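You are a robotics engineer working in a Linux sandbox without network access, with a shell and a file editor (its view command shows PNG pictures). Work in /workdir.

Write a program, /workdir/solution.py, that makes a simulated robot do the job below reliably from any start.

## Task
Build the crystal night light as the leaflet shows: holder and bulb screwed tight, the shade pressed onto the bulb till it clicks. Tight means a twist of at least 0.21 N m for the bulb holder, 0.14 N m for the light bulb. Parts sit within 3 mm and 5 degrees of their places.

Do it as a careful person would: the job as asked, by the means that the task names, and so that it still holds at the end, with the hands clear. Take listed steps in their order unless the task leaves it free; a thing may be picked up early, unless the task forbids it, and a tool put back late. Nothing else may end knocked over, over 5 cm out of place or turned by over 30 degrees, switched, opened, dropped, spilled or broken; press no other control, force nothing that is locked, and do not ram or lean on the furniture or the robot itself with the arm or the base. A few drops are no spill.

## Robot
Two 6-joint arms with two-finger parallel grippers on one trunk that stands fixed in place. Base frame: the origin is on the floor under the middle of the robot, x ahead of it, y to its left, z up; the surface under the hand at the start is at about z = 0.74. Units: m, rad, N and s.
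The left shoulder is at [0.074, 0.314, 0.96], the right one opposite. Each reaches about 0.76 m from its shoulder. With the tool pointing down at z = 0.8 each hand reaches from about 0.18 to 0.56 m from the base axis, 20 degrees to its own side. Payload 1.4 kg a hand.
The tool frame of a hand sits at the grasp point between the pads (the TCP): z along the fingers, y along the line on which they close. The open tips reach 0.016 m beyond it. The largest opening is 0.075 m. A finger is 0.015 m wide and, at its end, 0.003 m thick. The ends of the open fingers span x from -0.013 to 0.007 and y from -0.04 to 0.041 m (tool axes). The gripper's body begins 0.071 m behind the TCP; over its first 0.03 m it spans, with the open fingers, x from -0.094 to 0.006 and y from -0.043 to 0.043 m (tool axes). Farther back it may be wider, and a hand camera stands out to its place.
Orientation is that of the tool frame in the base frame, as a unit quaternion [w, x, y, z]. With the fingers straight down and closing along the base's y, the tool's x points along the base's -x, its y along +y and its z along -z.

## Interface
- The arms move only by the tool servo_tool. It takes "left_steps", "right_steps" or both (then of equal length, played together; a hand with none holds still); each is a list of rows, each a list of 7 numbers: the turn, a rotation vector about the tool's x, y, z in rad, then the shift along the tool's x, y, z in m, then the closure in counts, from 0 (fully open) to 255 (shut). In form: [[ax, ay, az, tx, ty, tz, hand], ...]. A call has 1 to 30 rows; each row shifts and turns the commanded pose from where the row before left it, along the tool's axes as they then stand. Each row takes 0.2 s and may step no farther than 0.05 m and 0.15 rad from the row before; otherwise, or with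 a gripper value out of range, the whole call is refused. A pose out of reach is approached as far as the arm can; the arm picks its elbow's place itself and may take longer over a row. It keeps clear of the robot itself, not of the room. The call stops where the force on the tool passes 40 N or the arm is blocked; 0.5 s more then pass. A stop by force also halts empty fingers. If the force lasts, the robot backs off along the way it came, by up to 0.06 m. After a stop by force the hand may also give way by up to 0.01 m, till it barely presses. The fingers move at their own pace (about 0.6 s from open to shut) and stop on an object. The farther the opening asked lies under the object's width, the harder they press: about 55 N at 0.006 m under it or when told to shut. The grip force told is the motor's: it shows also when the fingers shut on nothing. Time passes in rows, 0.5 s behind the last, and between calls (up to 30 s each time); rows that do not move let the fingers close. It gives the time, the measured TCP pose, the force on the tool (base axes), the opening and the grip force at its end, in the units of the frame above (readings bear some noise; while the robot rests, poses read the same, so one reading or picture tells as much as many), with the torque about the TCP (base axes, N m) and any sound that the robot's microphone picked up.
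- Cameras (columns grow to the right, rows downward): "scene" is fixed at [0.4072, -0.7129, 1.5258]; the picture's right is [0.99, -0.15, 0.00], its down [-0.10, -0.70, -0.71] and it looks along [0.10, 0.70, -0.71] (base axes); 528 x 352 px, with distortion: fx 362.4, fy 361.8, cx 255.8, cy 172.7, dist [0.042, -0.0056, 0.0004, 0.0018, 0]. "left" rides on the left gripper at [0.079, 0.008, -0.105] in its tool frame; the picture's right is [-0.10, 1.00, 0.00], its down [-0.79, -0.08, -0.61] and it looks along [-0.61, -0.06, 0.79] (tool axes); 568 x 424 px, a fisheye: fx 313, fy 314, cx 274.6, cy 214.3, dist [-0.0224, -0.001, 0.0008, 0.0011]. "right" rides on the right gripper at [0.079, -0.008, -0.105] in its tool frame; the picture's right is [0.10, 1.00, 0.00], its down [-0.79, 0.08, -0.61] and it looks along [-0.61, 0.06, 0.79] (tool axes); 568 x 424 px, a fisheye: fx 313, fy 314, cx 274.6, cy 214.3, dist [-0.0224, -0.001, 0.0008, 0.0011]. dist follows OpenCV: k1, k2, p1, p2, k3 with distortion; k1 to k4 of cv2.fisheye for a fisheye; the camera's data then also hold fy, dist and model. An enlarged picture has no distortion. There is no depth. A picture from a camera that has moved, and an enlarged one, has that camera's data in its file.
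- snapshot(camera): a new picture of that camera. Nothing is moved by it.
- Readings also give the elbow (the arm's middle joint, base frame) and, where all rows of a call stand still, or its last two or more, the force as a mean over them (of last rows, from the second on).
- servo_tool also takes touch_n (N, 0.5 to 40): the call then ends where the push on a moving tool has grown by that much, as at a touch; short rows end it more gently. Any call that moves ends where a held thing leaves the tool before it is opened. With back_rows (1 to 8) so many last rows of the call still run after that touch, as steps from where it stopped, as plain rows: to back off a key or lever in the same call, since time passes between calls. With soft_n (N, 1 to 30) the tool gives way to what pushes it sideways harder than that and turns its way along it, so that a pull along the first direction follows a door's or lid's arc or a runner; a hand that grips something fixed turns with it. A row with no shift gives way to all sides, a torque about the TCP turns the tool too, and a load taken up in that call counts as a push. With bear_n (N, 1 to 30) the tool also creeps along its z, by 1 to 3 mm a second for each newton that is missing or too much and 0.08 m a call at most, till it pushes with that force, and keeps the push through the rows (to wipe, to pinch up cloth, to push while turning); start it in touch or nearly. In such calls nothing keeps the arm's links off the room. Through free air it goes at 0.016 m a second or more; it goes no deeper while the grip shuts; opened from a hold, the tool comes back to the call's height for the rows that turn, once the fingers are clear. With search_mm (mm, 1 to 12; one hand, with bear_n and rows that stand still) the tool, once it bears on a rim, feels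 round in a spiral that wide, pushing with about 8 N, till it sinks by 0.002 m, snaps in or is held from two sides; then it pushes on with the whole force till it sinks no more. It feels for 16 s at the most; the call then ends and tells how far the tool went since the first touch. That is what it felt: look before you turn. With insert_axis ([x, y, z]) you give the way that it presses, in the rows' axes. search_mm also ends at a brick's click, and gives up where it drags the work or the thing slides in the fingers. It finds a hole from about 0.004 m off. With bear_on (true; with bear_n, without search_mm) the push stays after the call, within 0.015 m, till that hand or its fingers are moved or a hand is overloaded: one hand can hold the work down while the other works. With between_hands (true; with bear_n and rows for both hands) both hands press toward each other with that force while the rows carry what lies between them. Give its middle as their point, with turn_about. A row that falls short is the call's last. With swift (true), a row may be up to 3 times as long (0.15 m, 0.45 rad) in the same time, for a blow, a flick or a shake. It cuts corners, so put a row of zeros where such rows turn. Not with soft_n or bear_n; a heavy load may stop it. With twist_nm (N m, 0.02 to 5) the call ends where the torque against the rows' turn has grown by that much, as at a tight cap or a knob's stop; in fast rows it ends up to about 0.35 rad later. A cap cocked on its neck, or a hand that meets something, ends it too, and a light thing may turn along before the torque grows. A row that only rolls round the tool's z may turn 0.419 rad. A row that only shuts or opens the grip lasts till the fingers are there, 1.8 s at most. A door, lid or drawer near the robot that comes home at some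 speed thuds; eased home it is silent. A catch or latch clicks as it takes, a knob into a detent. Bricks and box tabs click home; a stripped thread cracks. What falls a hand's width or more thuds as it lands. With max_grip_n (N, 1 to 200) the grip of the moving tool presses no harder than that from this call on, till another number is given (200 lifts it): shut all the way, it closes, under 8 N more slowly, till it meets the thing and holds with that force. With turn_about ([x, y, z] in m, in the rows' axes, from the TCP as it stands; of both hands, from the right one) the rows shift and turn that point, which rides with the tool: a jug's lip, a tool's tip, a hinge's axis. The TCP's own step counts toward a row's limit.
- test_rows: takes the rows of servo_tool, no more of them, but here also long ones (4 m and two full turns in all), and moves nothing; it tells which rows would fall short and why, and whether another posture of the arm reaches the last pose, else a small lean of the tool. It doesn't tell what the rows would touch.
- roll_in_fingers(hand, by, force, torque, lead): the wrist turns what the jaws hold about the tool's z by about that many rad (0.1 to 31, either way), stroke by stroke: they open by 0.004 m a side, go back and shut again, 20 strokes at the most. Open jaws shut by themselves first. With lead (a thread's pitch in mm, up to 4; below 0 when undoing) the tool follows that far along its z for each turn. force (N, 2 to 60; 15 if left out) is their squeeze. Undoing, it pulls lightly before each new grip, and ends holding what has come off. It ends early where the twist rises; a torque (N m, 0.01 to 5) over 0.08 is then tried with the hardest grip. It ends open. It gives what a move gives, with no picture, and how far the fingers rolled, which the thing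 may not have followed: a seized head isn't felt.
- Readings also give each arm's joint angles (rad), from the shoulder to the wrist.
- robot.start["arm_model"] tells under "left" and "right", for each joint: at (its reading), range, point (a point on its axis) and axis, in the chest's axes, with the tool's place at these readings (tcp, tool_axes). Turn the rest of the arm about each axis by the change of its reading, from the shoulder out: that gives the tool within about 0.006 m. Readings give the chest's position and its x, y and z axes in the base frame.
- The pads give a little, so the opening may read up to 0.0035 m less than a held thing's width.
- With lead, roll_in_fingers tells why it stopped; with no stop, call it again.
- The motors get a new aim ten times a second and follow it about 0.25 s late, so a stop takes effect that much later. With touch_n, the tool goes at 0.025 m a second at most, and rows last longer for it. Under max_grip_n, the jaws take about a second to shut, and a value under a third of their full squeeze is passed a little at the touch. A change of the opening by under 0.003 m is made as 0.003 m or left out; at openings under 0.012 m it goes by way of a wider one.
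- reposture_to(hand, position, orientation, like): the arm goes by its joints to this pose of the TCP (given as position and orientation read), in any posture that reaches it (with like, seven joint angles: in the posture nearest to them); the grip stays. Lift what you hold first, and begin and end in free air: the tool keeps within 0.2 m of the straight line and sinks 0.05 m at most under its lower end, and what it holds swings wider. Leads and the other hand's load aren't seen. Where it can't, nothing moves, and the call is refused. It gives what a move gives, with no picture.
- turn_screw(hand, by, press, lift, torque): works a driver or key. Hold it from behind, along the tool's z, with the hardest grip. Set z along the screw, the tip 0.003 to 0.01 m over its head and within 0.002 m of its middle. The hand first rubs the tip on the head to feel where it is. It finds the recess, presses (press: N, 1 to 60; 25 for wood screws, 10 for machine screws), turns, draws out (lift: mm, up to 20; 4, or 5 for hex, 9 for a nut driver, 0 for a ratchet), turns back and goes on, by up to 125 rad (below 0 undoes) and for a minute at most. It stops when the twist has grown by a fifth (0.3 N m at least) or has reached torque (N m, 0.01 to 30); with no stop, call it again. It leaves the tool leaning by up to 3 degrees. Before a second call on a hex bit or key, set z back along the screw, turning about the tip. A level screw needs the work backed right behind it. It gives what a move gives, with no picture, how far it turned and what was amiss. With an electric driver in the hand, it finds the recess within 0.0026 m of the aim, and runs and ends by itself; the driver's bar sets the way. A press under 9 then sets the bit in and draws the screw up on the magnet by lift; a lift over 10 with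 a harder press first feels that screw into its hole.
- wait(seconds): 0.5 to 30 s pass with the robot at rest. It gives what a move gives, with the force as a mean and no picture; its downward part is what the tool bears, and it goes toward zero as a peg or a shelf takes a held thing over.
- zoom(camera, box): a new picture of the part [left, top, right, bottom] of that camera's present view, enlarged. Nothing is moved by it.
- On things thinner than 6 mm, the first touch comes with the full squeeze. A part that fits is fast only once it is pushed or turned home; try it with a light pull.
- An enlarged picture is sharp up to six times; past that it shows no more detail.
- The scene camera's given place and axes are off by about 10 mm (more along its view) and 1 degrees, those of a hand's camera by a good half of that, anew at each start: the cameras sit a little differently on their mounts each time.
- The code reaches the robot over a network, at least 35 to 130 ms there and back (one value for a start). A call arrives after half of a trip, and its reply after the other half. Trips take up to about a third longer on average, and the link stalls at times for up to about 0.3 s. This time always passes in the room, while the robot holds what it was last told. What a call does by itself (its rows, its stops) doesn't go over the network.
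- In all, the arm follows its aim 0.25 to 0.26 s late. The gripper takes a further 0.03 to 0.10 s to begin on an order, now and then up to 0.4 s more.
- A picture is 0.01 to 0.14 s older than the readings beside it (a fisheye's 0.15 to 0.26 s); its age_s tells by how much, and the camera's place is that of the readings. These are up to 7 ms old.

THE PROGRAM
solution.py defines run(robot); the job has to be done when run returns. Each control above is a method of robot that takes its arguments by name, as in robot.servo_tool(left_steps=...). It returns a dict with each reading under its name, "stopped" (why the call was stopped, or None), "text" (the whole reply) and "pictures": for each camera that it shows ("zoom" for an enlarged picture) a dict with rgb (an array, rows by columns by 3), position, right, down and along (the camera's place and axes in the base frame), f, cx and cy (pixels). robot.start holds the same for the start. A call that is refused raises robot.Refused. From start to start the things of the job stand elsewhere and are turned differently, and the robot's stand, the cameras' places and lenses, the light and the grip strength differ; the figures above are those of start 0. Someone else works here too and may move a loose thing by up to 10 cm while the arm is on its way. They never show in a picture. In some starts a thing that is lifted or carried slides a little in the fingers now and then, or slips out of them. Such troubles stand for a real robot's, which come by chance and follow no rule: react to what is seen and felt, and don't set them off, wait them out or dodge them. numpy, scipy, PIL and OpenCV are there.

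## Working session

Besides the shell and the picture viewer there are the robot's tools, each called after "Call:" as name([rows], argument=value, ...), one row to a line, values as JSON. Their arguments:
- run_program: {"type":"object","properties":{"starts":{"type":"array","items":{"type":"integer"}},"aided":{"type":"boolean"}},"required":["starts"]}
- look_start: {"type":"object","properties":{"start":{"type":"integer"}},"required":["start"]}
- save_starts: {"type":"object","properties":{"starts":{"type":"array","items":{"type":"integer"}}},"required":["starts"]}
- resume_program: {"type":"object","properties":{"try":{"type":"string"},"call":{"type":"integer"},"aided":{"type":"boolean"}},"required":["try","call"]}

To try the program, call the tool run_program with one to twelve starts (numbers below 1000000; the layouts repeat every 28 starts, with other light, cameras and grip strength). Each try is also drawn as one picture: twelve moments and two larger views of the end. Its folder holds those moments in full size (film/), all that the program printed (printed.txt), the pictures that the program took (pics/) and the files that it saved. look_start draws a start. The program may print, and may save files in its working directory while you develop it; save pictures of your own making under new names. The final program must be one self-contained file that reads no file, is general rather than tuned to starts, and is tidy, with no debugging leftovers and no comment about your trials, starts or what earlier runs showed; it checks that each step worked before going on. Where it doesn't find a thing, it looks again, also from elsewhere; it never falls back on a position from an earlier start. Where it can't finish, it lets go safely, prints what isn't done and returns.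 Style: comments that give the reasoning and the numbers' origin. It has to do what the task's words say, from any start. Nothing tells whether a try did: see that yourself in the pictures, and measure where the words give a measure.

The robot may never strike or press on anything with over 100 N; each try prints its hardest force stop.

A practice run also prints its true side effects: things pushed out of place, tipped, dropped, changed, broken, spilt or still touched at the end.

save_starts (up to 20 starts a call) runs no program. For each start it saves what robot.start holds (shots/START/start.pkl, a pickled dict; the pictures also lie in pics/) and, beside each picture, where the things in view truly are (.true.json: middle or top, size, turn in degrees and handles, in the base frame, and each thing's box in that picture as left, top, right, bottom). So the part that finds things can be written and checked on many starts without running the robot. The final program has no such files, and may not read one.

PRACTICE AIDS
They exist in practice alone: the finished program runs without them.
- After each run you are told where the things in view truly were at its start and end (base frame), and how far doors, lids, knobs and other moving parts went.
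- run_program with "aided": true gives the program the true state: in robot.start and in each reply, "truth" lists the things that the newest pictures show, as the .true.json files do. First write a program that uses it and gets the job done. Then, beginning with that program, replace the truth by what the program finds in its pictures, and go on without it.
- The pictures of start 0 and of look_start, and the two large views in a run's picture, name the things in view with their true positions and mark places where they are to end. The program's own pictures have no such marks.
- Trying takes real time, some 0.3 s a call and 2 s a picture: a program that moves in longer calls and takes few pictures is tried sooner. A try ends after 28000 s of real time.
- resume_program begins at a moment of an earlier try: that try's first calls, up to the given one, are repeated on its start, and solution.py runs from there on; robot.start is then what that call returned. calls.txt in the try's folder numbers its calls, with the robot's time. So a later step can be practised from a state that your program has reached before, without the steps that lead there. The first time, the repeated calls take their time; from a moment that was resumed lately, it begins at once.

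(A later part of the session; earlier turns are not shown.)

```bash
cd /workdir && ls src && wc -l src/*.py && cat src/k_shade.py
```

```text
a_geo.py
b_shapes.py
c_view.py
d_kin.py
e0.py
e1.py
e10.py
e11.py
e12.py
e13.py
e14.py
e15.py
e16.py
e17.py
e18.py
e19.py
e2.py
e20.py
e21.py
e22.py
e3.py
e4.py
e5.py
e6.py
e7.py
e8.py
e9.py
e_room.py
f_arm.py
g_eyes.py
ga_map.py
h_hands.py
i_build.py
ik.txt
j_screw.py
k_shade.py
l_job.py
x0.py
x1.py
x2.py
    80 src/a_geo.py
   139 src/b_shapes.py
   231 src/c_view.py
   183 src/d_kin.py
     1 src/e0.py
     9 src/e1.py
    15 src/e10.py
     5 src/e11.py
    21 src/e12.py
    16 src/e13.py
    15 src/e14.py
    29 src/e15.py
     3 src/e16.py
    39 src/e17.py
    40 src/e18.py
    20 src/e19.py
    14 src/e2.py
    10 src/e20.py
    24 src/e21.py
    20 src/e22.py
    28 src/e3.py
    22 src/e4.py
    31 src/e5.py
    17 src/e6.py
    25 src/e7.py
     9 src/e8.py
    16 src/e9.py
   112 src/e_room.py
   400 src/f_arm.py
   145 src/g_eyes.py
   394 src/ga_map.py
   237 src/h_hands.py
   222 src/i_build.py
   211 src/j_screw.py
   166 src/k_shade.py
    60 src/l_job.py
    30 src/x0.py
    84 src/x1.py
    82 src/x2.py
  3205 total
# ----------------------------------------------------------------------------------------------
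# The shade
# ----------------------------------------------------------------------------------------------
def press_leads(q, side):
    """How far each joint's command has to lead it: to take up its friction, and for each newton downward."""
    each = jacobian(q, side).T @ [0, 0, -1, 0, 0, 0] / STIFFNESS
    return 0.8 * np.clip(each * STIFFNESS * 50, -1, 1) * friction_lag(q), each


def most_force(q, side):
    """How hard the arm can press down in that posture (N), short of its 40 N stop."""
    forces, (slack, each) = np.arange(1, 39), press_leads(q, side)
    lead = slack + forces[:, None] * each
    return int(np.sum((np.abs(lead).max(1) < MOST_LEAD) & (joint_room(q + lead) > 0.015)))


class Shader(Screwer):
    def way_to_press(self, arm, hold, lift):
        """The cost of pressing the shade on in that hold, from that far over its place, and the best heading."""
        place, best = np.r_[self.room.things[FOOT].centre[:2], TABLE + HEIGHTS[SHADE]], (np.inf, 0)
        for aside in np.arange(-50, 51, 10) * DEG:
            p, rot = upright(hold, place, arm.heading(place) + aside)
            q = arm.cal.joints(np.array([p, p + lift * UP]), rot)
            if joint_room(q).min() > 0.06 and lean_of(hold.axis) < 80 * DEG:
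                cost = (38 - most_force(q[0], arm.side)) / 8 + 3 * over_by(0.15, joint_room(q).min()) + 0.3 * abs(aside)
                best = min(best, (cost, arm.heading(place) + aside))
        return best

    def stand_by(self, arm):
        """Takes a camera to where it sees the holder and the shade over it, from the side and 0.29 m away."""
        place = np.r_[self.room.things[FOOT].centre[:2], 1.02]
        arm.closure = closure_for(WIDEST)
        for aside in np.array([-20, 0, -40, 20]) * DEG * MIRROR[arm.side][1]:
            yaw = arm.heading(place) + aside
            if self.visit(arm, place - 0.17 * leaning(np.pi / 2, yaw), attitude(yaw, 78 * DEG)):
                return self.find_candle(arm, 0.016)
        raise Trouble("the lamp can't be seen from the side")

    def find_candle(self, arm, doubt):
        """The holder's place, from the outline of sleeve, holder and bulb together."""
        holder = self.room.things[HOLDER]
        view = self.close_up(arm, CANDLE, holder.centre + 0.01 * UP, doubt)
        fit = self.match(view, CANDLE, holder.centre, [UP], doubt, 0.03)
        self.show(view, [fit], "candle", (fit.centre - holder.centre) * 1000)
        if fit.score < 0.45:
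            raise Lost(FOOT)
        holder.centre = fit.centre
        self.shift_lamp(fit.centre)
        return fit.centre

    def shade_offset(self, arm, offset, axis, doubt):
        """How far the shade is from its place on the lamp as that camera sees it, and its axis, given a guess at both."""
        place = self.find_candle(arm, 0.004) + (HEIGHTS[SHADE] - HEIGHTS[HOLDER]) * UP
        view = arm.zoom(place + offset, SHADE.size + doubt)
        fit = self.match(view, SHADE, place + offset, [axis], doubt)
        self.show(view, [fit], "shade", (fit.centre - place) * 1000, fit.axis[:2] / DEG)
        self.truth(SHADE, BULB)
        if fit.score < 0.45:
            raise Trouble("the shade is not seen over the lamp")
        return fit.centre - place, fit.axis

    def clicked(self):
        return any(word in self.right.heard for word in ("snap", "click"))

    def press(self, arm, hold):
        """Presses straight down with the gripped shade, harder and harder, till it clicks."""
        arm.grip(0, 60)
        (p0, rot0), jac = arm.pose(), jacobian(arm.q, arm.side)
        rot0 = swing(rot0 @ hold.axis, UP) @ rot0
        (slack, each), most = press_leads(arm.q, arm.side), most_force(arm.q, arm.side)
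        base = arm.q + slack
        for force in [2, 4] + list(np.linspace(4, most, 2 + most // 3)[1:]):
            if self.clicked():
                break
            # The springs aren't known exactly, so whatever the hand strays is taken off the next command.
            p, rot = arm.pose()
            base = base + 0.7 * np.linalg.solve(jac, np.r_[flat(p0 - p), rotvec(rot0 @ rot.T)])
            going = arm.send(list(np.linspace(arm.command, base + force * each, 4)[1:]), rest=2, may_stop=True)
            self.say("  press", force, going, (arm.pose()[0] - p0) * 1000, rotvec(rot0 @ arm.pose()[1].T) / DEG, arm.reply[arm.side + "_contact_force"], self.right.heard)
            if not going or norm(arm.pose()[0] - p0) > 0.015:
                break
        self.truth(SHADE, BULB)
        arm.relax()

    def lift_off(self, arm):
        arm.held = None
        arm.grip(GRIPS[SHADE].opening + 0.006)
        arm.back_off(0.025 * UP, 0.012)

    def lower_shade(self):
        """Lowers the shade in the right hand onto the bulb, guided by the left camera, and presses it on."""
        arm, hold = self.right, self.right.held
        cost, yaw = self.way_to_press(arm, hold, 0.072)
        if not np.isfinite(cost):
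            raise Trouble("the shade sits badly in the fingers")
        place = self.stand_by(self.left) + (HEIGHTS[SHADE] - HEIGHTS[HOLDER]) * UP

        def over(height):
            return upright(hold, place + height * UP, yaw)

        arm.travel(arm.reach(*over(0.072)), rest=2)  # its rim clears the bulb from 0.056 m up
        for height, doubt in ((0.066, 0.016), (0.034, 0.006), (0.012, 0.004)):
            arm.line(*over(height), 0.012)
            arm.settle(*over(height), hold.centre, 0.0012, 0.003, 0.015, 5)
            self.check_hold(arm)
            p, rot = arm.pose()
            centre = p + rot @ hold.centre
            place = centre - self.shade_offset(self.left, centre - place, rot @ hold.axis, doubt)[0]
        # The clip meets the bulb 2 to 4 mm over its place; from then on the hand stays behind.
        for height in np.arange(0.008, -0.005, -0.002):
            arm.settle(*over(height), hold.centre, 0.001, 0.0012, 0.015, 4)
            self.say("  lower", height, (arm.pose()[0] - over(height)[0]) * 1000)
            if arm.pose()[0][2] - over(height)[0][2] > 0.003:
                break
        self.truth(SHADE, BULB)
        try:
            self.press(arm, hold)
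        finally:
            hold.thing.centre, hold.thing.axis, hold.thing.score = place, UP, 0
            self.lift_off(arm)

    def press_again(self):
        """Takes the shade on the lamp by its finial anew, with the arm and the posture that press hardest."""
        shade, options = self.room.things[SHADE], []
        for arm, lean in product((self.right, self.left), range(20, 51, 3)):
            hold = hold_at(shade, lean * DEG, GRIPS[SHADE].place, SEATS[1])
            options.append((*self.way_to_press(arm, hold, 0.026), arm, hold))
        cost, yaw, arm, hold = min(options, key=lambda option: option[0])
        self.say("press again", arm.side, cost, lean_of(hold.axis) / DEG)
        if not np.isfinite(cost):
            raise Trouble("no hand reaches the top of the shade")
        arm.other.park()
        arm.closure = closure_for(GRIPS[SHADE].opening + 0.012)
        arm.travel(arm.reach(*upright(hold, shade.centre + 0.026 * UP, yaw)), rest=2)
        for height, doubt in ((0.012, 0.012), (0.0, 0.004)):
            self.measure(arm, shade, doubt, 0.45)
            arm.line(*upright(hold, shade.centre + height * UP, yaw), 0.008)
        arm.settle(*upright(hold, shade.centre, yaw), SEATS[1], 0.001, 0.002, 0.02, 5)
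        try:
            self.press(arm, hold)
        finally:
            self.lift_off(arm)
        arm.park()

    def fit_shade(self):
        """Puts the shade on the bulb and presses it till it clicks."""
        if not self.knows(FOOT):
            self.locate(FOOT)
        if SHADE in self.lamp:
            self.press_again()
        elif self.knows(SHADE) or not self.seen_on_lamp(self.left, SHADE):
            self.left.park()
            self.fetch(self.right, SHADE, lambda hold: self.way_to_press(self.right, hold, 0.072)[0])
            self.right.heard = ""
            self.lower_shade()
            if not self.seen_on_lamp(self.left, SHADE):
                raise Lost(SHADE)
        if not self.clicked():
            raise Trouble("the shade has not clicked")
        self.stand_by(self.left)
        offset, axis = self.shade_offset(self.left, np.zeros(3), UP, 0.008)
        sight = unit(self.room.things[SHADE].centre - self.left.cal.camera(self.left.q)[0])  # along it, sizes tell too little
        if norm(cross(offset, sight)) > 0.004 or angle(axis, UP) > 5 * DEG:
            raise Trouble("the shade is not square on the bulb")
```

```bash
cd /workdir && cat src/f_arm.py && cat src/g_eyes.py
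```

```text
# ----------------------------------------------------------------------------------------------
# An arm with its gripper and camera
# ----------------------------------------------------------------------------------------------
class Trouble(Exception):
    """A step did not work; the caller may try again another way."""


class NoWay(Trouble):
    """The hand can't get to a pose."""


class Lost(Trouble):
    """A thing is not where it was believed to be."""

    def __init__(self, shape):
        super().__init__("the %s is not where it was" % shape.name)
        self.shape = shape


class Grip:
    """How a part is taken: where on its axis (m), how wide it is there, how hard (N), at which leans
    of the fingers against its axis it can go on the lamp, and its tilt when it lies (degrees)."""

    def __init__(self, place, width, force, leans, either_end=False, lying=0):
        self.place, self.width, self.force, self.either_end = place, width, force, either_end
        self.leans, self.lying = np.array(leans) * DEG, lying * DEG
        self.opening = min(WIDEST, width + 0.014)


WIDEST = 0.075
CLEAR_SIGHT = leaning(17 * DEG, np.pi)  # the middle of the camera's view past its fingers (tool axes)
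GRIPS = {
    COLLAR: Grip(0.0, 0.034, 14, (20, 70)),
    LARGE_BALL: Grip(0.0, 0.046, 14, (20, 80), True),
    BEAD: Grip(0.001, 0.024, 12, (20, 80), True),
    SMALL_BALL: Grip(0.0, 0.037, 12, (20, 90), True),
    DISH: Grip(0.004, 0.022, 14, (35, 65)),  # held more steeply, it would hide the rod from the camera
    SLEEVE: Grip(0.004, 0.022, 12, (20, 110), True, lying=90),
    HOLDER: Grip(0.003, 0.030, 15, (25, 100), lying=90),
    BULB: Grip(0.0142, 0.0418, 12, (25, 100), lying=72),
    SHADE: Grip(0.040, 0.0145, 30, (30, 70)),
}


class Hold:
    """A thing in the fingers, with its centre and axis in tool axes."""

    def __init__(self, thing, centre, axis):
        self.thing, self.centre, self.axis = thing, centre, axis

    def end(self):
        """The middle of the thing's lower end."""
        return self.centre + self.thing.shape.bottom * self.axis


def lean_of(axis):
    """Angle between a part's axis (tool axes) and the fingers, positive away from the camera."""
    return np.arctan2(-axis[..., 0], -axis[..., 2])


def hold_at(thing, lean, place, seat):
    """The hold at that lean in which the point at that place on the thing's axis lies at seat (tool axes)."""
    axis = attitude(0, lean).T @ UP
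    return Hold(thing, seat - place * axis, axis)


def pivoted(hold, by):
    return Hold(hold.thing, hold.centre, turn([0, by, 0]) @ hold.axis)


def upright(hold, centre, yaw):
    """Tool pose with that heading that holds the part upright at centre."""
    rot = attitude(yaw, lean_of(hold.axis))
    rot = swing(rot @ hold.axis, UP) @ rot
    return centre - rot @ hold.centre, rot


def closure_for(opening):
    return int(np.clip(round(255 * (1 - opening / WIDEST)), 0, 255))


class Arm:
    def __init__(self, robot, side, room):
        self.robot, self.side, self.room = robot, side, room
        self.q, self.heard = np.delete(robot.start[side + "_joint angles"], 2), ""
        self.read(robot.start)
        self.command = self.q.copy()
        self.closure, self.held, self.other = 0, None, None
        self.nudges = 0
        picture = robot.start["pictures"][side]
        p, rot, _ = forward(self.q, side)
        axes = nearest_rotation(np.c_[picture["right"], picture["down"], picture["along"]])
        self.cal = Calibration(side, rot.T @ (picture["position"] - p), rot.T @ axes)
        self.lens = View(picture)

    def read(self, reply):
        self.reply = reply
        reading = np.delete(reply[self.side + "_joint angles"], 2)  # the third reading is a dummy
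        self.slack = np.clip(reading - self.q, -PLAY, PLAY)
        self.q = reading - self.slack
        self.opening = reply[self.side + "_gripper_width"]
        self.heard += str(reply.get("heard") or "")

    def pose(self):
        return self.cal.tool(self.q)

    def heading(self, point):
        """The direction from the arm's first joint to a point."""
        return float(np.arctan2(point[1] - 0.3 * MIRROR[self.side][1], point[0] - 0.06))

    def span(self, points):
        """Distance of points from the first joint's axis."""
        return np.hypot(points[..., 0] - 0.06, points[..., 1] - 0.3 * MIRROR[self.side][1])

    def lever(self, point):
        """Level distance of a point from the shoulder joint's axis."""
        return self.span(point) - 0.02

    def reach(self, p, rot, room=0.04):
        q = self.cal.joints(p, rot)
        if np.any(joint_room(q) < room):
            raise NoWay("a pose is out of the %s arm's reach" % self.side)
        return q

    # ---- moving ----
    def rows(self, commands):
        """The servo rows that lead from each joint command to the next."""
        p, rot, _ = forward(commands, self.side)
        return [[*map(float, rotvec(rot[i].T @ rot[i + 1])), *map(float, rot[i].T @ (p[i + 1] - p[i])), self.closure]
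                for i in range(len(p) - 1)]

    def allows(self, stops):
        """Whether the robot, which keeps clear of itself by its own rules, would go through those joint waypoints."""
        leads = [b + np.sign(b - a) * friction_lag(b) for a, b in zip([self.q] + stops, stops)]
        path = [np.linspace(a, b, 24 // len(stops) + 1)[1:] for a, b in zip([self.command] + leads, leads)]
        return "fall short" not in self.robot.test_rows(**{self.side + "_steps": self.rows([self.command, *chain(*path)])})["text"]

    def send(self, commands, rest=1, pause=0, may_stop=False, **options):
        """Plays joint commands as servo rows, with still rows before and after; tells whether all ran."""
        commands = [self.command] * (1 + pause) + list(commands)
        commands += commands[-1:] * rest
        rows = self.rows(commands)
        for i in range(0, len(rows), 30):  # a call takes 30 rows
            reply = self.robot.servo_tool(**{self.side + "_steps": rows[i:i + 30]}, **options)
            self.read(reply)
            self.other.read(reply)
            self.command = commands[min(i + 30, len(rows))]
            cut = reply["stopped"] or any("out of reach" in key for key in reply)
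            if cut:
                # This sets the commands of both arms to where they stand.
                self.command, self.other.command = self.q.copy(), self.other.q.copy()
            self.feel_load(reply["stopped"] or "")
            if reply["stopped"] and not may_stop:
                raise Trouble("the %s arm was stopped: %s" % (self.side, reply["stopped"]))
            if cut:
                return False
        return True

    def feel_load(self, stopped):
        """Raises Lost if the thing is no longer between the fingers (whose pads give 3.5 mm)."""
        if self.held and (self.opening < GRIPS[self.held.thing.shape].width - 0.006 or "left the tool" in stopped):
            thing = self.unload()
            thing.centre[2] = TABLE + thing.shape.reach
            raise Lost(thing.shape)

    def unload(self):
        """Notes that the thing in the hand stays where it is now."""
        hold, (p, rot) = self.held, self.pose()
        hold.thing.centre, hold.thing.axis, self.held = p + rot @ hold.centre, rot @ hold.axis, None
        return hold.thing

    def relax(self):
        """Takes the command back to where the arm stands, so that it no longer pushes."""
        self.send(list(np.linspace(self.command, self.q, 10)[1:]), may_stop=True)

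    def follow(self, path, step=0.04, swing_step=0.14, rest=1, **options):
        """Takes the joints along a path.  Each command leads its joint by the friction's lag."""
        at, lead, commands = self.q, self.command - self.q, [self.command]
        for q in path:
            move, lag = q - at, friction_lag(q)
            way = np.sign(move)
            sliding = (lead * way > 0.6 * lag) & (lead * way < 1.6 * lag + 0.004) & (np.abs(move) < 0.03)
            moves = np.abs(move) > 0.0015
            lead = np.where(moves & ~sliding, way * lag, lead)
            at = np.where(moves, q, at)
            commands.append(at + lead)
        fine = np.concatenate([np.linspace(a, b, 41)[1:] for a, b in zip(commands, commands[1:])])
        fine = np.r_[[self.command], fine]
        p, rot, _ = forward(fine, self.side)
        turned = np.linalg.norm(np.diff(rot, axis=0), axis=(1, 2)) / np.sqrt(2)
        rows = np.r_[0, np.cumsum(np.maximum(np.linalg.norm(np.diff(p, axis=0), axis=1) / step, turned / swing_step) + 1e-9)]
        marks = np.linspace(0, rows[-1], int(np.ceil(rows[-1])) + 1)[1:]
        return self.send(list(np.array([np.interp(marks, rows, j) for j in fine.T]).T), rest, **options)

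    def straight(self, p, rot, pivot=np.zeros(3)):
        """Joint path on which the point pivot (tool axes) goes straight to its place at that pose."""
        p0, rot0 = self.pose()
        a, b, spin = p0 + rot0 @ pivot, p + rot @ pivot, rotvec(rot @ rot0.T)
        share = np.linspace(0, 1, 2 + int(max(norm(b - a) / 0.012, norm(spin) / 0.08)))[1:]
        rots = np.array([turn(s * spin) @ rot0 for s in share])
        return self.reach(a + share[:, None] * (b - a) - rots @ pivot, rots, 0.0)

    def line(self, p, rot=None, step=0.025, pivot=np.zeros(3), **options):
        return self.follow(self.straight(p, self.pose()[1] if rot is None else rot, pivot), step, **options)

    def back_off(self, shift, step=0.025):
        """Shifts the hand straight by that much, or by as much of it as is in reach."""
        p, rot = self.pose()
        share = np.linspace(0, 1, 9)[1:, None]
        path = self.cal.joints(p + share * shift, rot)
        path = path[np.logical_and.accumulate(joint_room(path) > 0.01)]
        if len(path):
            self.follow(path, step, rest=2)

    def settle(self, p, rot, point=np.zeros(3), level=0.0008, height=0.0012, tilt=0.025, tries=8):
        """Nudges the hand till its point (tool axes) is that near its place at the pose, or is a
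        millimetre over something that it has come down on.

        A joint that moves at all moves by jumps, so each nudge uses the joints that do least harm.
        """
        def miss(q):
            now, axes = self.cal.tool(q)
            return np.r_[(p + rot @ point - now - axes @ point) / [level, level, height], rotvec(rot @ axes.T) / tilt]

        def worst(e):
            return max(norm(e[:2]), abs(e[2]), norm(e[3:]))

        for _ in range(tries):
            if self.reply[self.side + "_contact_force"][2] > 7 and miss(self.q)[2] < 0:  # in free air it reads under 5 N
                self.relax()
                p = p + (0.001 - height * miss(self.q)[2]) * UP
            e = miss(self.q)
            if worst(e) < 1:
                break
            jac = np.array([e - miss(self.q + 1e-3 * d) for d in np.eye(6)]).T / 1e-3
            lead, lag = self.command - self.q, friction_lag(self.q)
            options = []
            for bits in range(1, 64):
                used = (bits >> np.arange(6)) % 2
                move = np.linalg.lstsq(jac * used, e, rcond=1e-6)[0] * used
                rest = e - jac @ move
                doubt = jac * used * JUMP * np.where(move * lead > 0, 1, 1.4)
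                options.append((worst(rest) > 0.6, rest @ rest + np.sum(doubt ** 2), bits, move))
            move = min(options)[3]
            way = np.sign(move)
            goal = np.where(way, self.q + move + way * np.maximum(lead * way + 0.0005, 0.8 * lag), self.command)
            if not self.send(list(np.linspace(self.command, goal, 3 + int(np.abs(move).max() / 0.03))[1:])):
                break
            self.nudges += 1
        return worst(miss(self.q))

    def poise(self, p, rot, point, height, level):
        """Settles the hand's point that far over its place at the pose, on the arc on which it will sink."""
        q = self.reach(p, rot, 0.0)
        q[1] -= height / self.lever(p + rot @ point)
        return self.settle(*self.cal.tool(q), point, level, 0.003, 0.03)

    def sink(self, p, rot, point):
        """Lowers the hand's point to its height at the pose; gives how far from its place it ends.

        The lamp's top is level with the shoulder, so that joint alone takes the hand straight down
        there.  The others, whose jumps would throw it aside, are eased off till friction holds them.
        """
        def miss():
            now, axes = self.pose()
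            return now + axes @ point - p - rot @ point

        lag = friction_lag(self.q)
        command = self.q + 0.5 * (self.command - self.q) - 0.2 * lag * self.slack / PLAY
        for _ in range(3):
            if miss()[2] < 0.002 or norm(miss()[:2]) > 0.005:
                break
            command[1] = max(self.command[1], self.q[1] + lag[1]) + miss()[2] / self.lever(p + rot @ point)
            eased = np.r_[command[0], self.command[1], command[2:]]
            self.send(list(np.linspace(eased, command, 2 + int((command[1] - eased[1]) / 0.012))))
        return miss()

    def grip(self, opening, force=None):
        """Opens to that width or, given a force (N), shuts on what lies between the fingers."""
        self.closure = 255 if force else closure_for(opening)
        self.send([], rest=1, **({"max_grip_n": force} if force else {}))

    # ---- keeping clear ----
    def spheres(self, q, opening=None, load=True):
        """Centres and radii of the spheres that cover the hand, its load, wrist and forearm."""
        p, rot, joints = forward(q + self.cal.x[:6], self.side)
        hand = hand_spheres(self.opening if opening is None else opening)
        if self.held and load:
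            hold, shape = self.held, self.held.thing.shape
            e = np.array(across(hold.axis))
            for radius, lo, hi, soft in np.array(SOLIDS[shape]) * 1e-3:
                size = min(radius, (hi - lo) / 2)
                ring = np.r_[e, -e, (e + e[::-1] * [[1], [-1]]) * 0.707, -(e + e[::-1] * [[1], [-1]]) * 0.707]
                for z in (lo + size, hi - size):
                    hand = np.r_[hand, np.c_[hold.centre + z * hold.axis + ring * (radius - size), [size] * 8]]
        centres = p[..., None, :] + np.einsum("...ij,nj->...ni", rot, hand[:, :3])
        share = np.array([0, 0.25, 0.5, 0.75])[:, None]
        links = np.concatenate([joints[..., 4:5, :], joints[..., 3:4, :] * (1 - share) + joints[..., 2:3, :] * share], -2)
        return np.concatenate([centres, links], -2) + self.cal.shift, np.r_[hand[:, 3], [0.04] * 5]

    def clearance(self, q, opening=None, skip=(), load=True):
        centres, radii = self.spheres(q, opening, load)
        skip = list(skip) + ([self.held.thing.shape] if self.held else [])
        d = np.minimum(self.room.floor_distance(centres), self.room.distance(centres, skip))
        theirs, sizes = self.other.spheres(self.other.q)
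        big = sizes > 0.012
        d = np.minimum(d, (np.linalg.norm(centres[..., None, :] - theirs[big], axis=-1) - sizes[big] - 0.015).min(-1))
        return (d - radii).min(-1)

    def route(self, goal, margin=0.03):
        """Joint waypoints to the goal that keep the margin, but for a cone round each end."""
        ends = np.array([self.q, goal])
        spare, (places, rots) = self.clearance(ends), self.cal.tool(ends)

        def shortfall(stops):
            q = np.concatenate([np.linspace(a, b, 3 + int(np.abs(b - a).max() / 0.06)) for a, b in zip(stops, stops[1:])])
            away = np.linalg.norm(self.cal.tool(q)[0][:, None] - places, axis=2)
            return float(np.max(np.minimum(margin, (spare - 0.004 + 0.15 * away).min(1)) - self.clearance(q)))

        def raised(k):
            """The end itself, and poses over it that are in reach, leaning more where they must."""
            found = [[]]
            for height in (places[k][2] + 0.05, 0.9, 1.0, 1.08):
                for tip in (0.0, 0.3, 0.6):
                    q = self.cal.joints(np.r_[places[k][:2], height], rots[k] @ turn([0, -tip, 0]))
                    if height > places[k][2] + 0.02 and joint_room(q) > 0.05:
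                        found.append([q])
                        break
            return found

        between = [[]] + [[self.cal.joints(np.array([0.06, 0.3 * MIRROR[self.side][1], z]) + 0.33 * leaning(np.pi / 2, -b), attitude(-b, 0.7))]
                          for z in (1.02, 1.12) for b in (ends[:, 0].mean() * MIRROR[self.side][1],)]
        ways = [[self.q] + a + m + b + [goal] for a in raised(0) for b in raised(1) for m in between]
        ways.sort(key=lambda w: np.abs(np.diff(w, axis=0) * [2, 2, 2, 1, 1, 0.5]).max(1).sum() + 0.1 * len(w))

        def passable():
            """The ways that keep the margin, shortest first, and then those that keep much of it."""
            narrow = []
            for way in ways:
                short = shortfall(way)
                if short <= 0:
                    yield way
                elif short < 0.6 * margin:
                    narrow.append((short, way))
            yield from (way for _, way in sorted(narrow, key=lambda pair: pair[0]))

        for way in islice(passable(), 6):
            if self.allows(way[1:]):
                return way[1:]
        raise NoWay("the %s arm has no clear way" % self.side)

    def travel(self, goal, step=0.04, rest=1):
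        stops = self.route(goal)
        for q in stops:
            if not self.follow([q], step, rest=rest if q is stops[-1] else 0):
                raise NoWay("the %s arm fell short on its way" % self.side)
        # The command can't be read back.  A miss that friction doesn't explain means it is elsewhere.
        miss, lag = self.q - goal, friction_lag(goal)
        self.command = self.command + miss - np.clip(miss, -lag, lag)

    def park(self):
        """Moves the hand out to the side, well over the table and clear of the other arm."""
        mirror = MIRROR[self.side]
        q = self.reach(np.array([0.28, 0.46, 1.0]) * mirror, attitude(0.63 * mirror[1], 0.5))
        if np.abs(q - self.q).max() > 0.1:
            self.travel(q)

    # ---- seeing ----
    def view(self, picture):
        q = self.cal.readings(picture) - self.slack
        view = View(picture, *self.cal.camera(q))
        view.q, view.opening = q, self.opening
        view.tool = self.cal.tool(q)
        return view

    def snapshot(self):
        return self.view(self.robot.snapshot(camera=self.side)["pictures"][self.side])

    def aim(self, points):
        """Where points lie in the camera's whole picture as the arm now stands."""
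        self.lens.eye, self.lens.axes = self.cal.camera(self.q)
        return self.lens.project(points)

    def sees(self, point, within=0.35):
        """Whether a point is near and in the part of the picture that the hand leaves free."""
        p, rot = self.pose()
        sight = rot.T @ (point - p) - self.cal.eye
        return norm(sight) < within and angle(sight, CLEAR_SIGHT) < 22 * DEG

    def zoom(self, centre, radius):
        """An enlarged picture of the ball of that radius round the centre."""
        u = self.aim(centre)
        half = np.clip(radius * self.lens.scale(centre), 48, 200)  # 48 px is six times enlarged
        if np.any(np.abs(u - self.lens.size / 2) > self.lens.size / 2 + half / 2):
            raise Trouble("out of the camera's view")
        u = np.clip(u, half, self.lens.size - half)
        box = [int(x) for x in np.r_[np.round(u) - int(half), np.round(u) + int(half)]]
        return self.view(self.robot.zoom(camera=self.side, box=box)["pictures"]["zoom"])


# ----------------------------------------------------------------------------------------------
# Close looks: at the fingertips, at a thing whose place is about known, at what the hand holds
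# ----------------------------------------------------------------------------------------------
class Eyes:
    def __init__(self, robot):
        self.robot, self.room = robot, Room()
        self.left, self.right = Arm(robot, "left", self.room), Arm(robot, "right", self.room)
        self.left.other, self.right.other = self.right, self.left
        self.lamp = [FOOT]  # what has been put together so far
        # Where the left camera saw the rod's tip when a part last went on.  So far over the table
        # the calibrated arm reads heights between 1 mm too low and 7 mm too high.
        self.rod_tip = (TABLE + ROD_TOP + 0.003) * UP

    def say(self, *words):
        pass

    def show(self, view, fits, *words, quiet=False):
        pass

    def truth(self, *shapes):
        pass

    def shift_lamp(self, point):
        """Notes that the lamp's axis runs through that point."""
        for shape in self.lamp:
            thing = self.room.things[shape]
            thing.centre = np.r_[point[:2], thing.centre[2]]

    def find_fingertips(self, arm):
        """Tells the calibration in which directions the camera sees the ends of its own fingers."""
        found = []
        for sign in (-1, 1):
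            corner = Fingertip.CORNER + [0, sign * arm.opening / 2, 0]
            p, rot = arm.pose()
            view = arm.zoom(p + rot @ (corner - [0.005, 0, 0.008]), 0.032)
            (p, rot), view.tool = view.tool, None
            fit = self.match(view, Fingertip(rot, sign), p + rot @ corner, [UP], 0.022, 1e-4)
            self.show(view, [fit], "tip", rot.T @ (fit.centre - p - rot @ corner) * 1000)
            if fit.score < 0.8:
                return
            found.append((corner, unit(fit.centre - view.eye) @ view.axes))
        arm.cal.tips += found

    def placed(self):
        """The things whose places are known, those in a hand included."""
        things = {shape: thing for shape, thing in self.room.things.items() if thing.score > 0}
        for arm in (self.left, self.right):
            if arm.held:
                (p, rot), shape = arm.pose(), arm.held.thing.shape
                things[shape] = Thing(shape, p + rot @ arm.held.centre, rot @ arm.held.axis)
        return things

    def close_up(self, arm, shape, centre, doubt):
        """An enlarged picture of a part, which knows the things that may hide some of it."""
        view = arm.zoom(centre, 1.1 * shape.size + doubt)
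        own = {ROD: [FOOT], SHAFT: [FOOT], CANDLE: [FOOT, SLEEVE, HOLDER, BULB]}.get(shape, [shape])
        sight = np.linspace(view.eye, centre, 30)
        view.screens = [t for s, t in self.placed().items() if s not in own and t.distance(sight).min() < shape.size]
        return view

    def match(self, view, shape, centre, axes, doubt, lean=0.15):
        """The best fit of a part that lies within doubt (m) of centre with one of those axes."""
        d = centre - view.eye
        steps = int(doubt / norm(d) / 0.05 + 0.5)
        poses = [(centre + d * 0.05 * k, a) for k in sorted(range(-steps, steps + 1), key=abs) for a in axes]
        # A coarse start may slip onto a neighbouring line, so the believed pose is tried as it is, too.
        starts = [(f, 0.0012) for f in search(view, shape, poses, doubt)] + [(Fit(shape, centre, axes[0]), 0.0005)]
        return max((refine(view, f, max(doubt / 2, 0.002), lean, first) for f, first in starts), key=lambda f: f.support)

    def measure(self, arm, thing, doubt=0.008, least=0.5):
        """Looks closely at a thing that stands about where it is believed to, and takes the new pose."""
        shape = thing.shape
        view = self.close_up(arm, shape, thing.centre, doubt)
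        tilt_known = shape in self.lamp or shape in BALLS  # a ball's axis doesn't show from the side
        fit = self.match(view, shape, thing.centre, [thing.axis], doubt, 0.03 if tilt_known else 0.15)
        if fit.score < 0.65 and not tilt_known:  # it may lie otherwise than it seemed
            axes = [swing(UP, thing.axis) @ a for a in tilted(range(6, 31, 6), 6)]
            fit = max(fit, self.match(view, shape, thing.centre, axes, max(doubt, 0.01)), key=lambda f: f.support)
        self.show(view, [fit], "measure", (fit.centre - thing.centre) * 1000, angle(fit.axis, thing.axis) / DEG)
        if fit.score < least or fit.shown < 0.35:
            raise Lost(FOOT if shape in self.lamp else shape)
        thing.centre = fit.centre
        if shape in self.lamp:
            self.shift_lamp(fit.centre)
        elif not tilt_known:
            thing.axis = fit.axis
        return fit

    def find_rod(self, arm, tip, doubt):
        """The place of the rod's tip."""
        view = self.close_up(arm, ROD, tip - 0.014 * UP, doubt)
        fit = self.match(view, ROD, tip, [UP], doubt, 0.02)
        height = self.rod_tip[2]
        for _ in range(2):
            # The shaft fits at any height, so the rod's end alone has to tell that.  Each millimetre
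            # from the height that it last had costs a hundredth of the score.
            starts = [np.r_[fit.centre[:2], height + dz] for dz in np.linspace(-0.0075, 0.0075, 11)]
            fit = max((refine(view, Fit(ROD_END, start, UP), 0.003, 0.02, 0.0006) for start in starts),
                      key=lambda f: f.score - 10 * abs(f.centre[2] - height))
            # A highlight may pass for its edge and make it seem farther off, but the thread's pitch tells better.
            ratio, clearness = thread_scale(view, fit.centre)
            if clearness < 0.25:  # the thread shows with 0.3 to 0.8, and other shading with up to 0.2
                ratio = 1.0
            there, sight = view.eye + ratio * (fit.centre - view.eye), unit(flat(fit.centre - view.eye))
            starts = [fit.centre] + [there + aside * cross(UP, sight) for aside in (-0.0005, 0, 0.0005)]
            fit = max((refine(view, Fit(ROD, start, UP), 0.001, 0.02, 0.0004) for start in starts),
                      key=lambda f: f.score - 40 * clearness * abs((f.centre - there) @ sight))
            self.say("  thread", (fit.centre - there) @ sight * 1000, clearness)
            if abs(ratio - 1) < 0.03:
                break
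        self.show(view, [fit], "rod", (fit.centre - tip) * 1000, fit.axis[:2] / DEG)
        if fit.score < 0.55:
            raise Lost(FOOT)
        self.shift_lamp(fit.centre)
        return fit.centre

    def check_hold(self, arm, doubt=0.005):
        """Measures how the part sits in the fingers; gives how far it has shifted there."""
        hold, (p, rot) = arm.held, arm.pose()
        shape = hold.thing.shape
        view = arm.zoom(p + rot @ hold.centre, 1.1 * shape.reach + doubt)
        p, rot = view.tool

        def look(swings, wide):
            """It can slide between the pads and swing about the line through them, by those degrees."""
            place = GRIPS[shape].place
            axes = [rot @ pivoted(hold, a * DEG).axis for a in swings]
            return [self.match(view, shape, p + rot @ (hold.centre + place * hold.axis) - place * a, [a], wide, 0.04) for a in axes]

        # Mostly it sits as before, so another pose has to have a fifth more support.
        fit = look([0], doubt)[0]
        for least, swings, wide in ((0.9, (-8, -4, 4, 8), doubt), (0.62, range(-40, 41, 5), 0.012)):
            if fit.score < least:
                other = max(look(swings, wide), key=lambda f: f.support)
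                fit = other if other.support > fit.support + 0.2 * abs(fit.support) else fit
        centre, axis = rot.T @ (fit.centre - p), rot.T @ fit.axis
        self.show(view, [fit], "hold", (centre - hold.centre) * 1000, angle(axis, hold.axis) / DEG, centre * 1000, lean_of(axis) / DEG, axis[1] / DEG)
        if fit.score < 0.4:
            raise Trouble("the %s is not seen in the fingers" % shape.name)
        shift, hold.centre = norm(centre - hold.centre), centre
        if shape not in BALLS or angle(axis, hold.axis) > 6 * DEG:  # a ball's axis shows only roughly
            hold.axis = axis
        return shift
```

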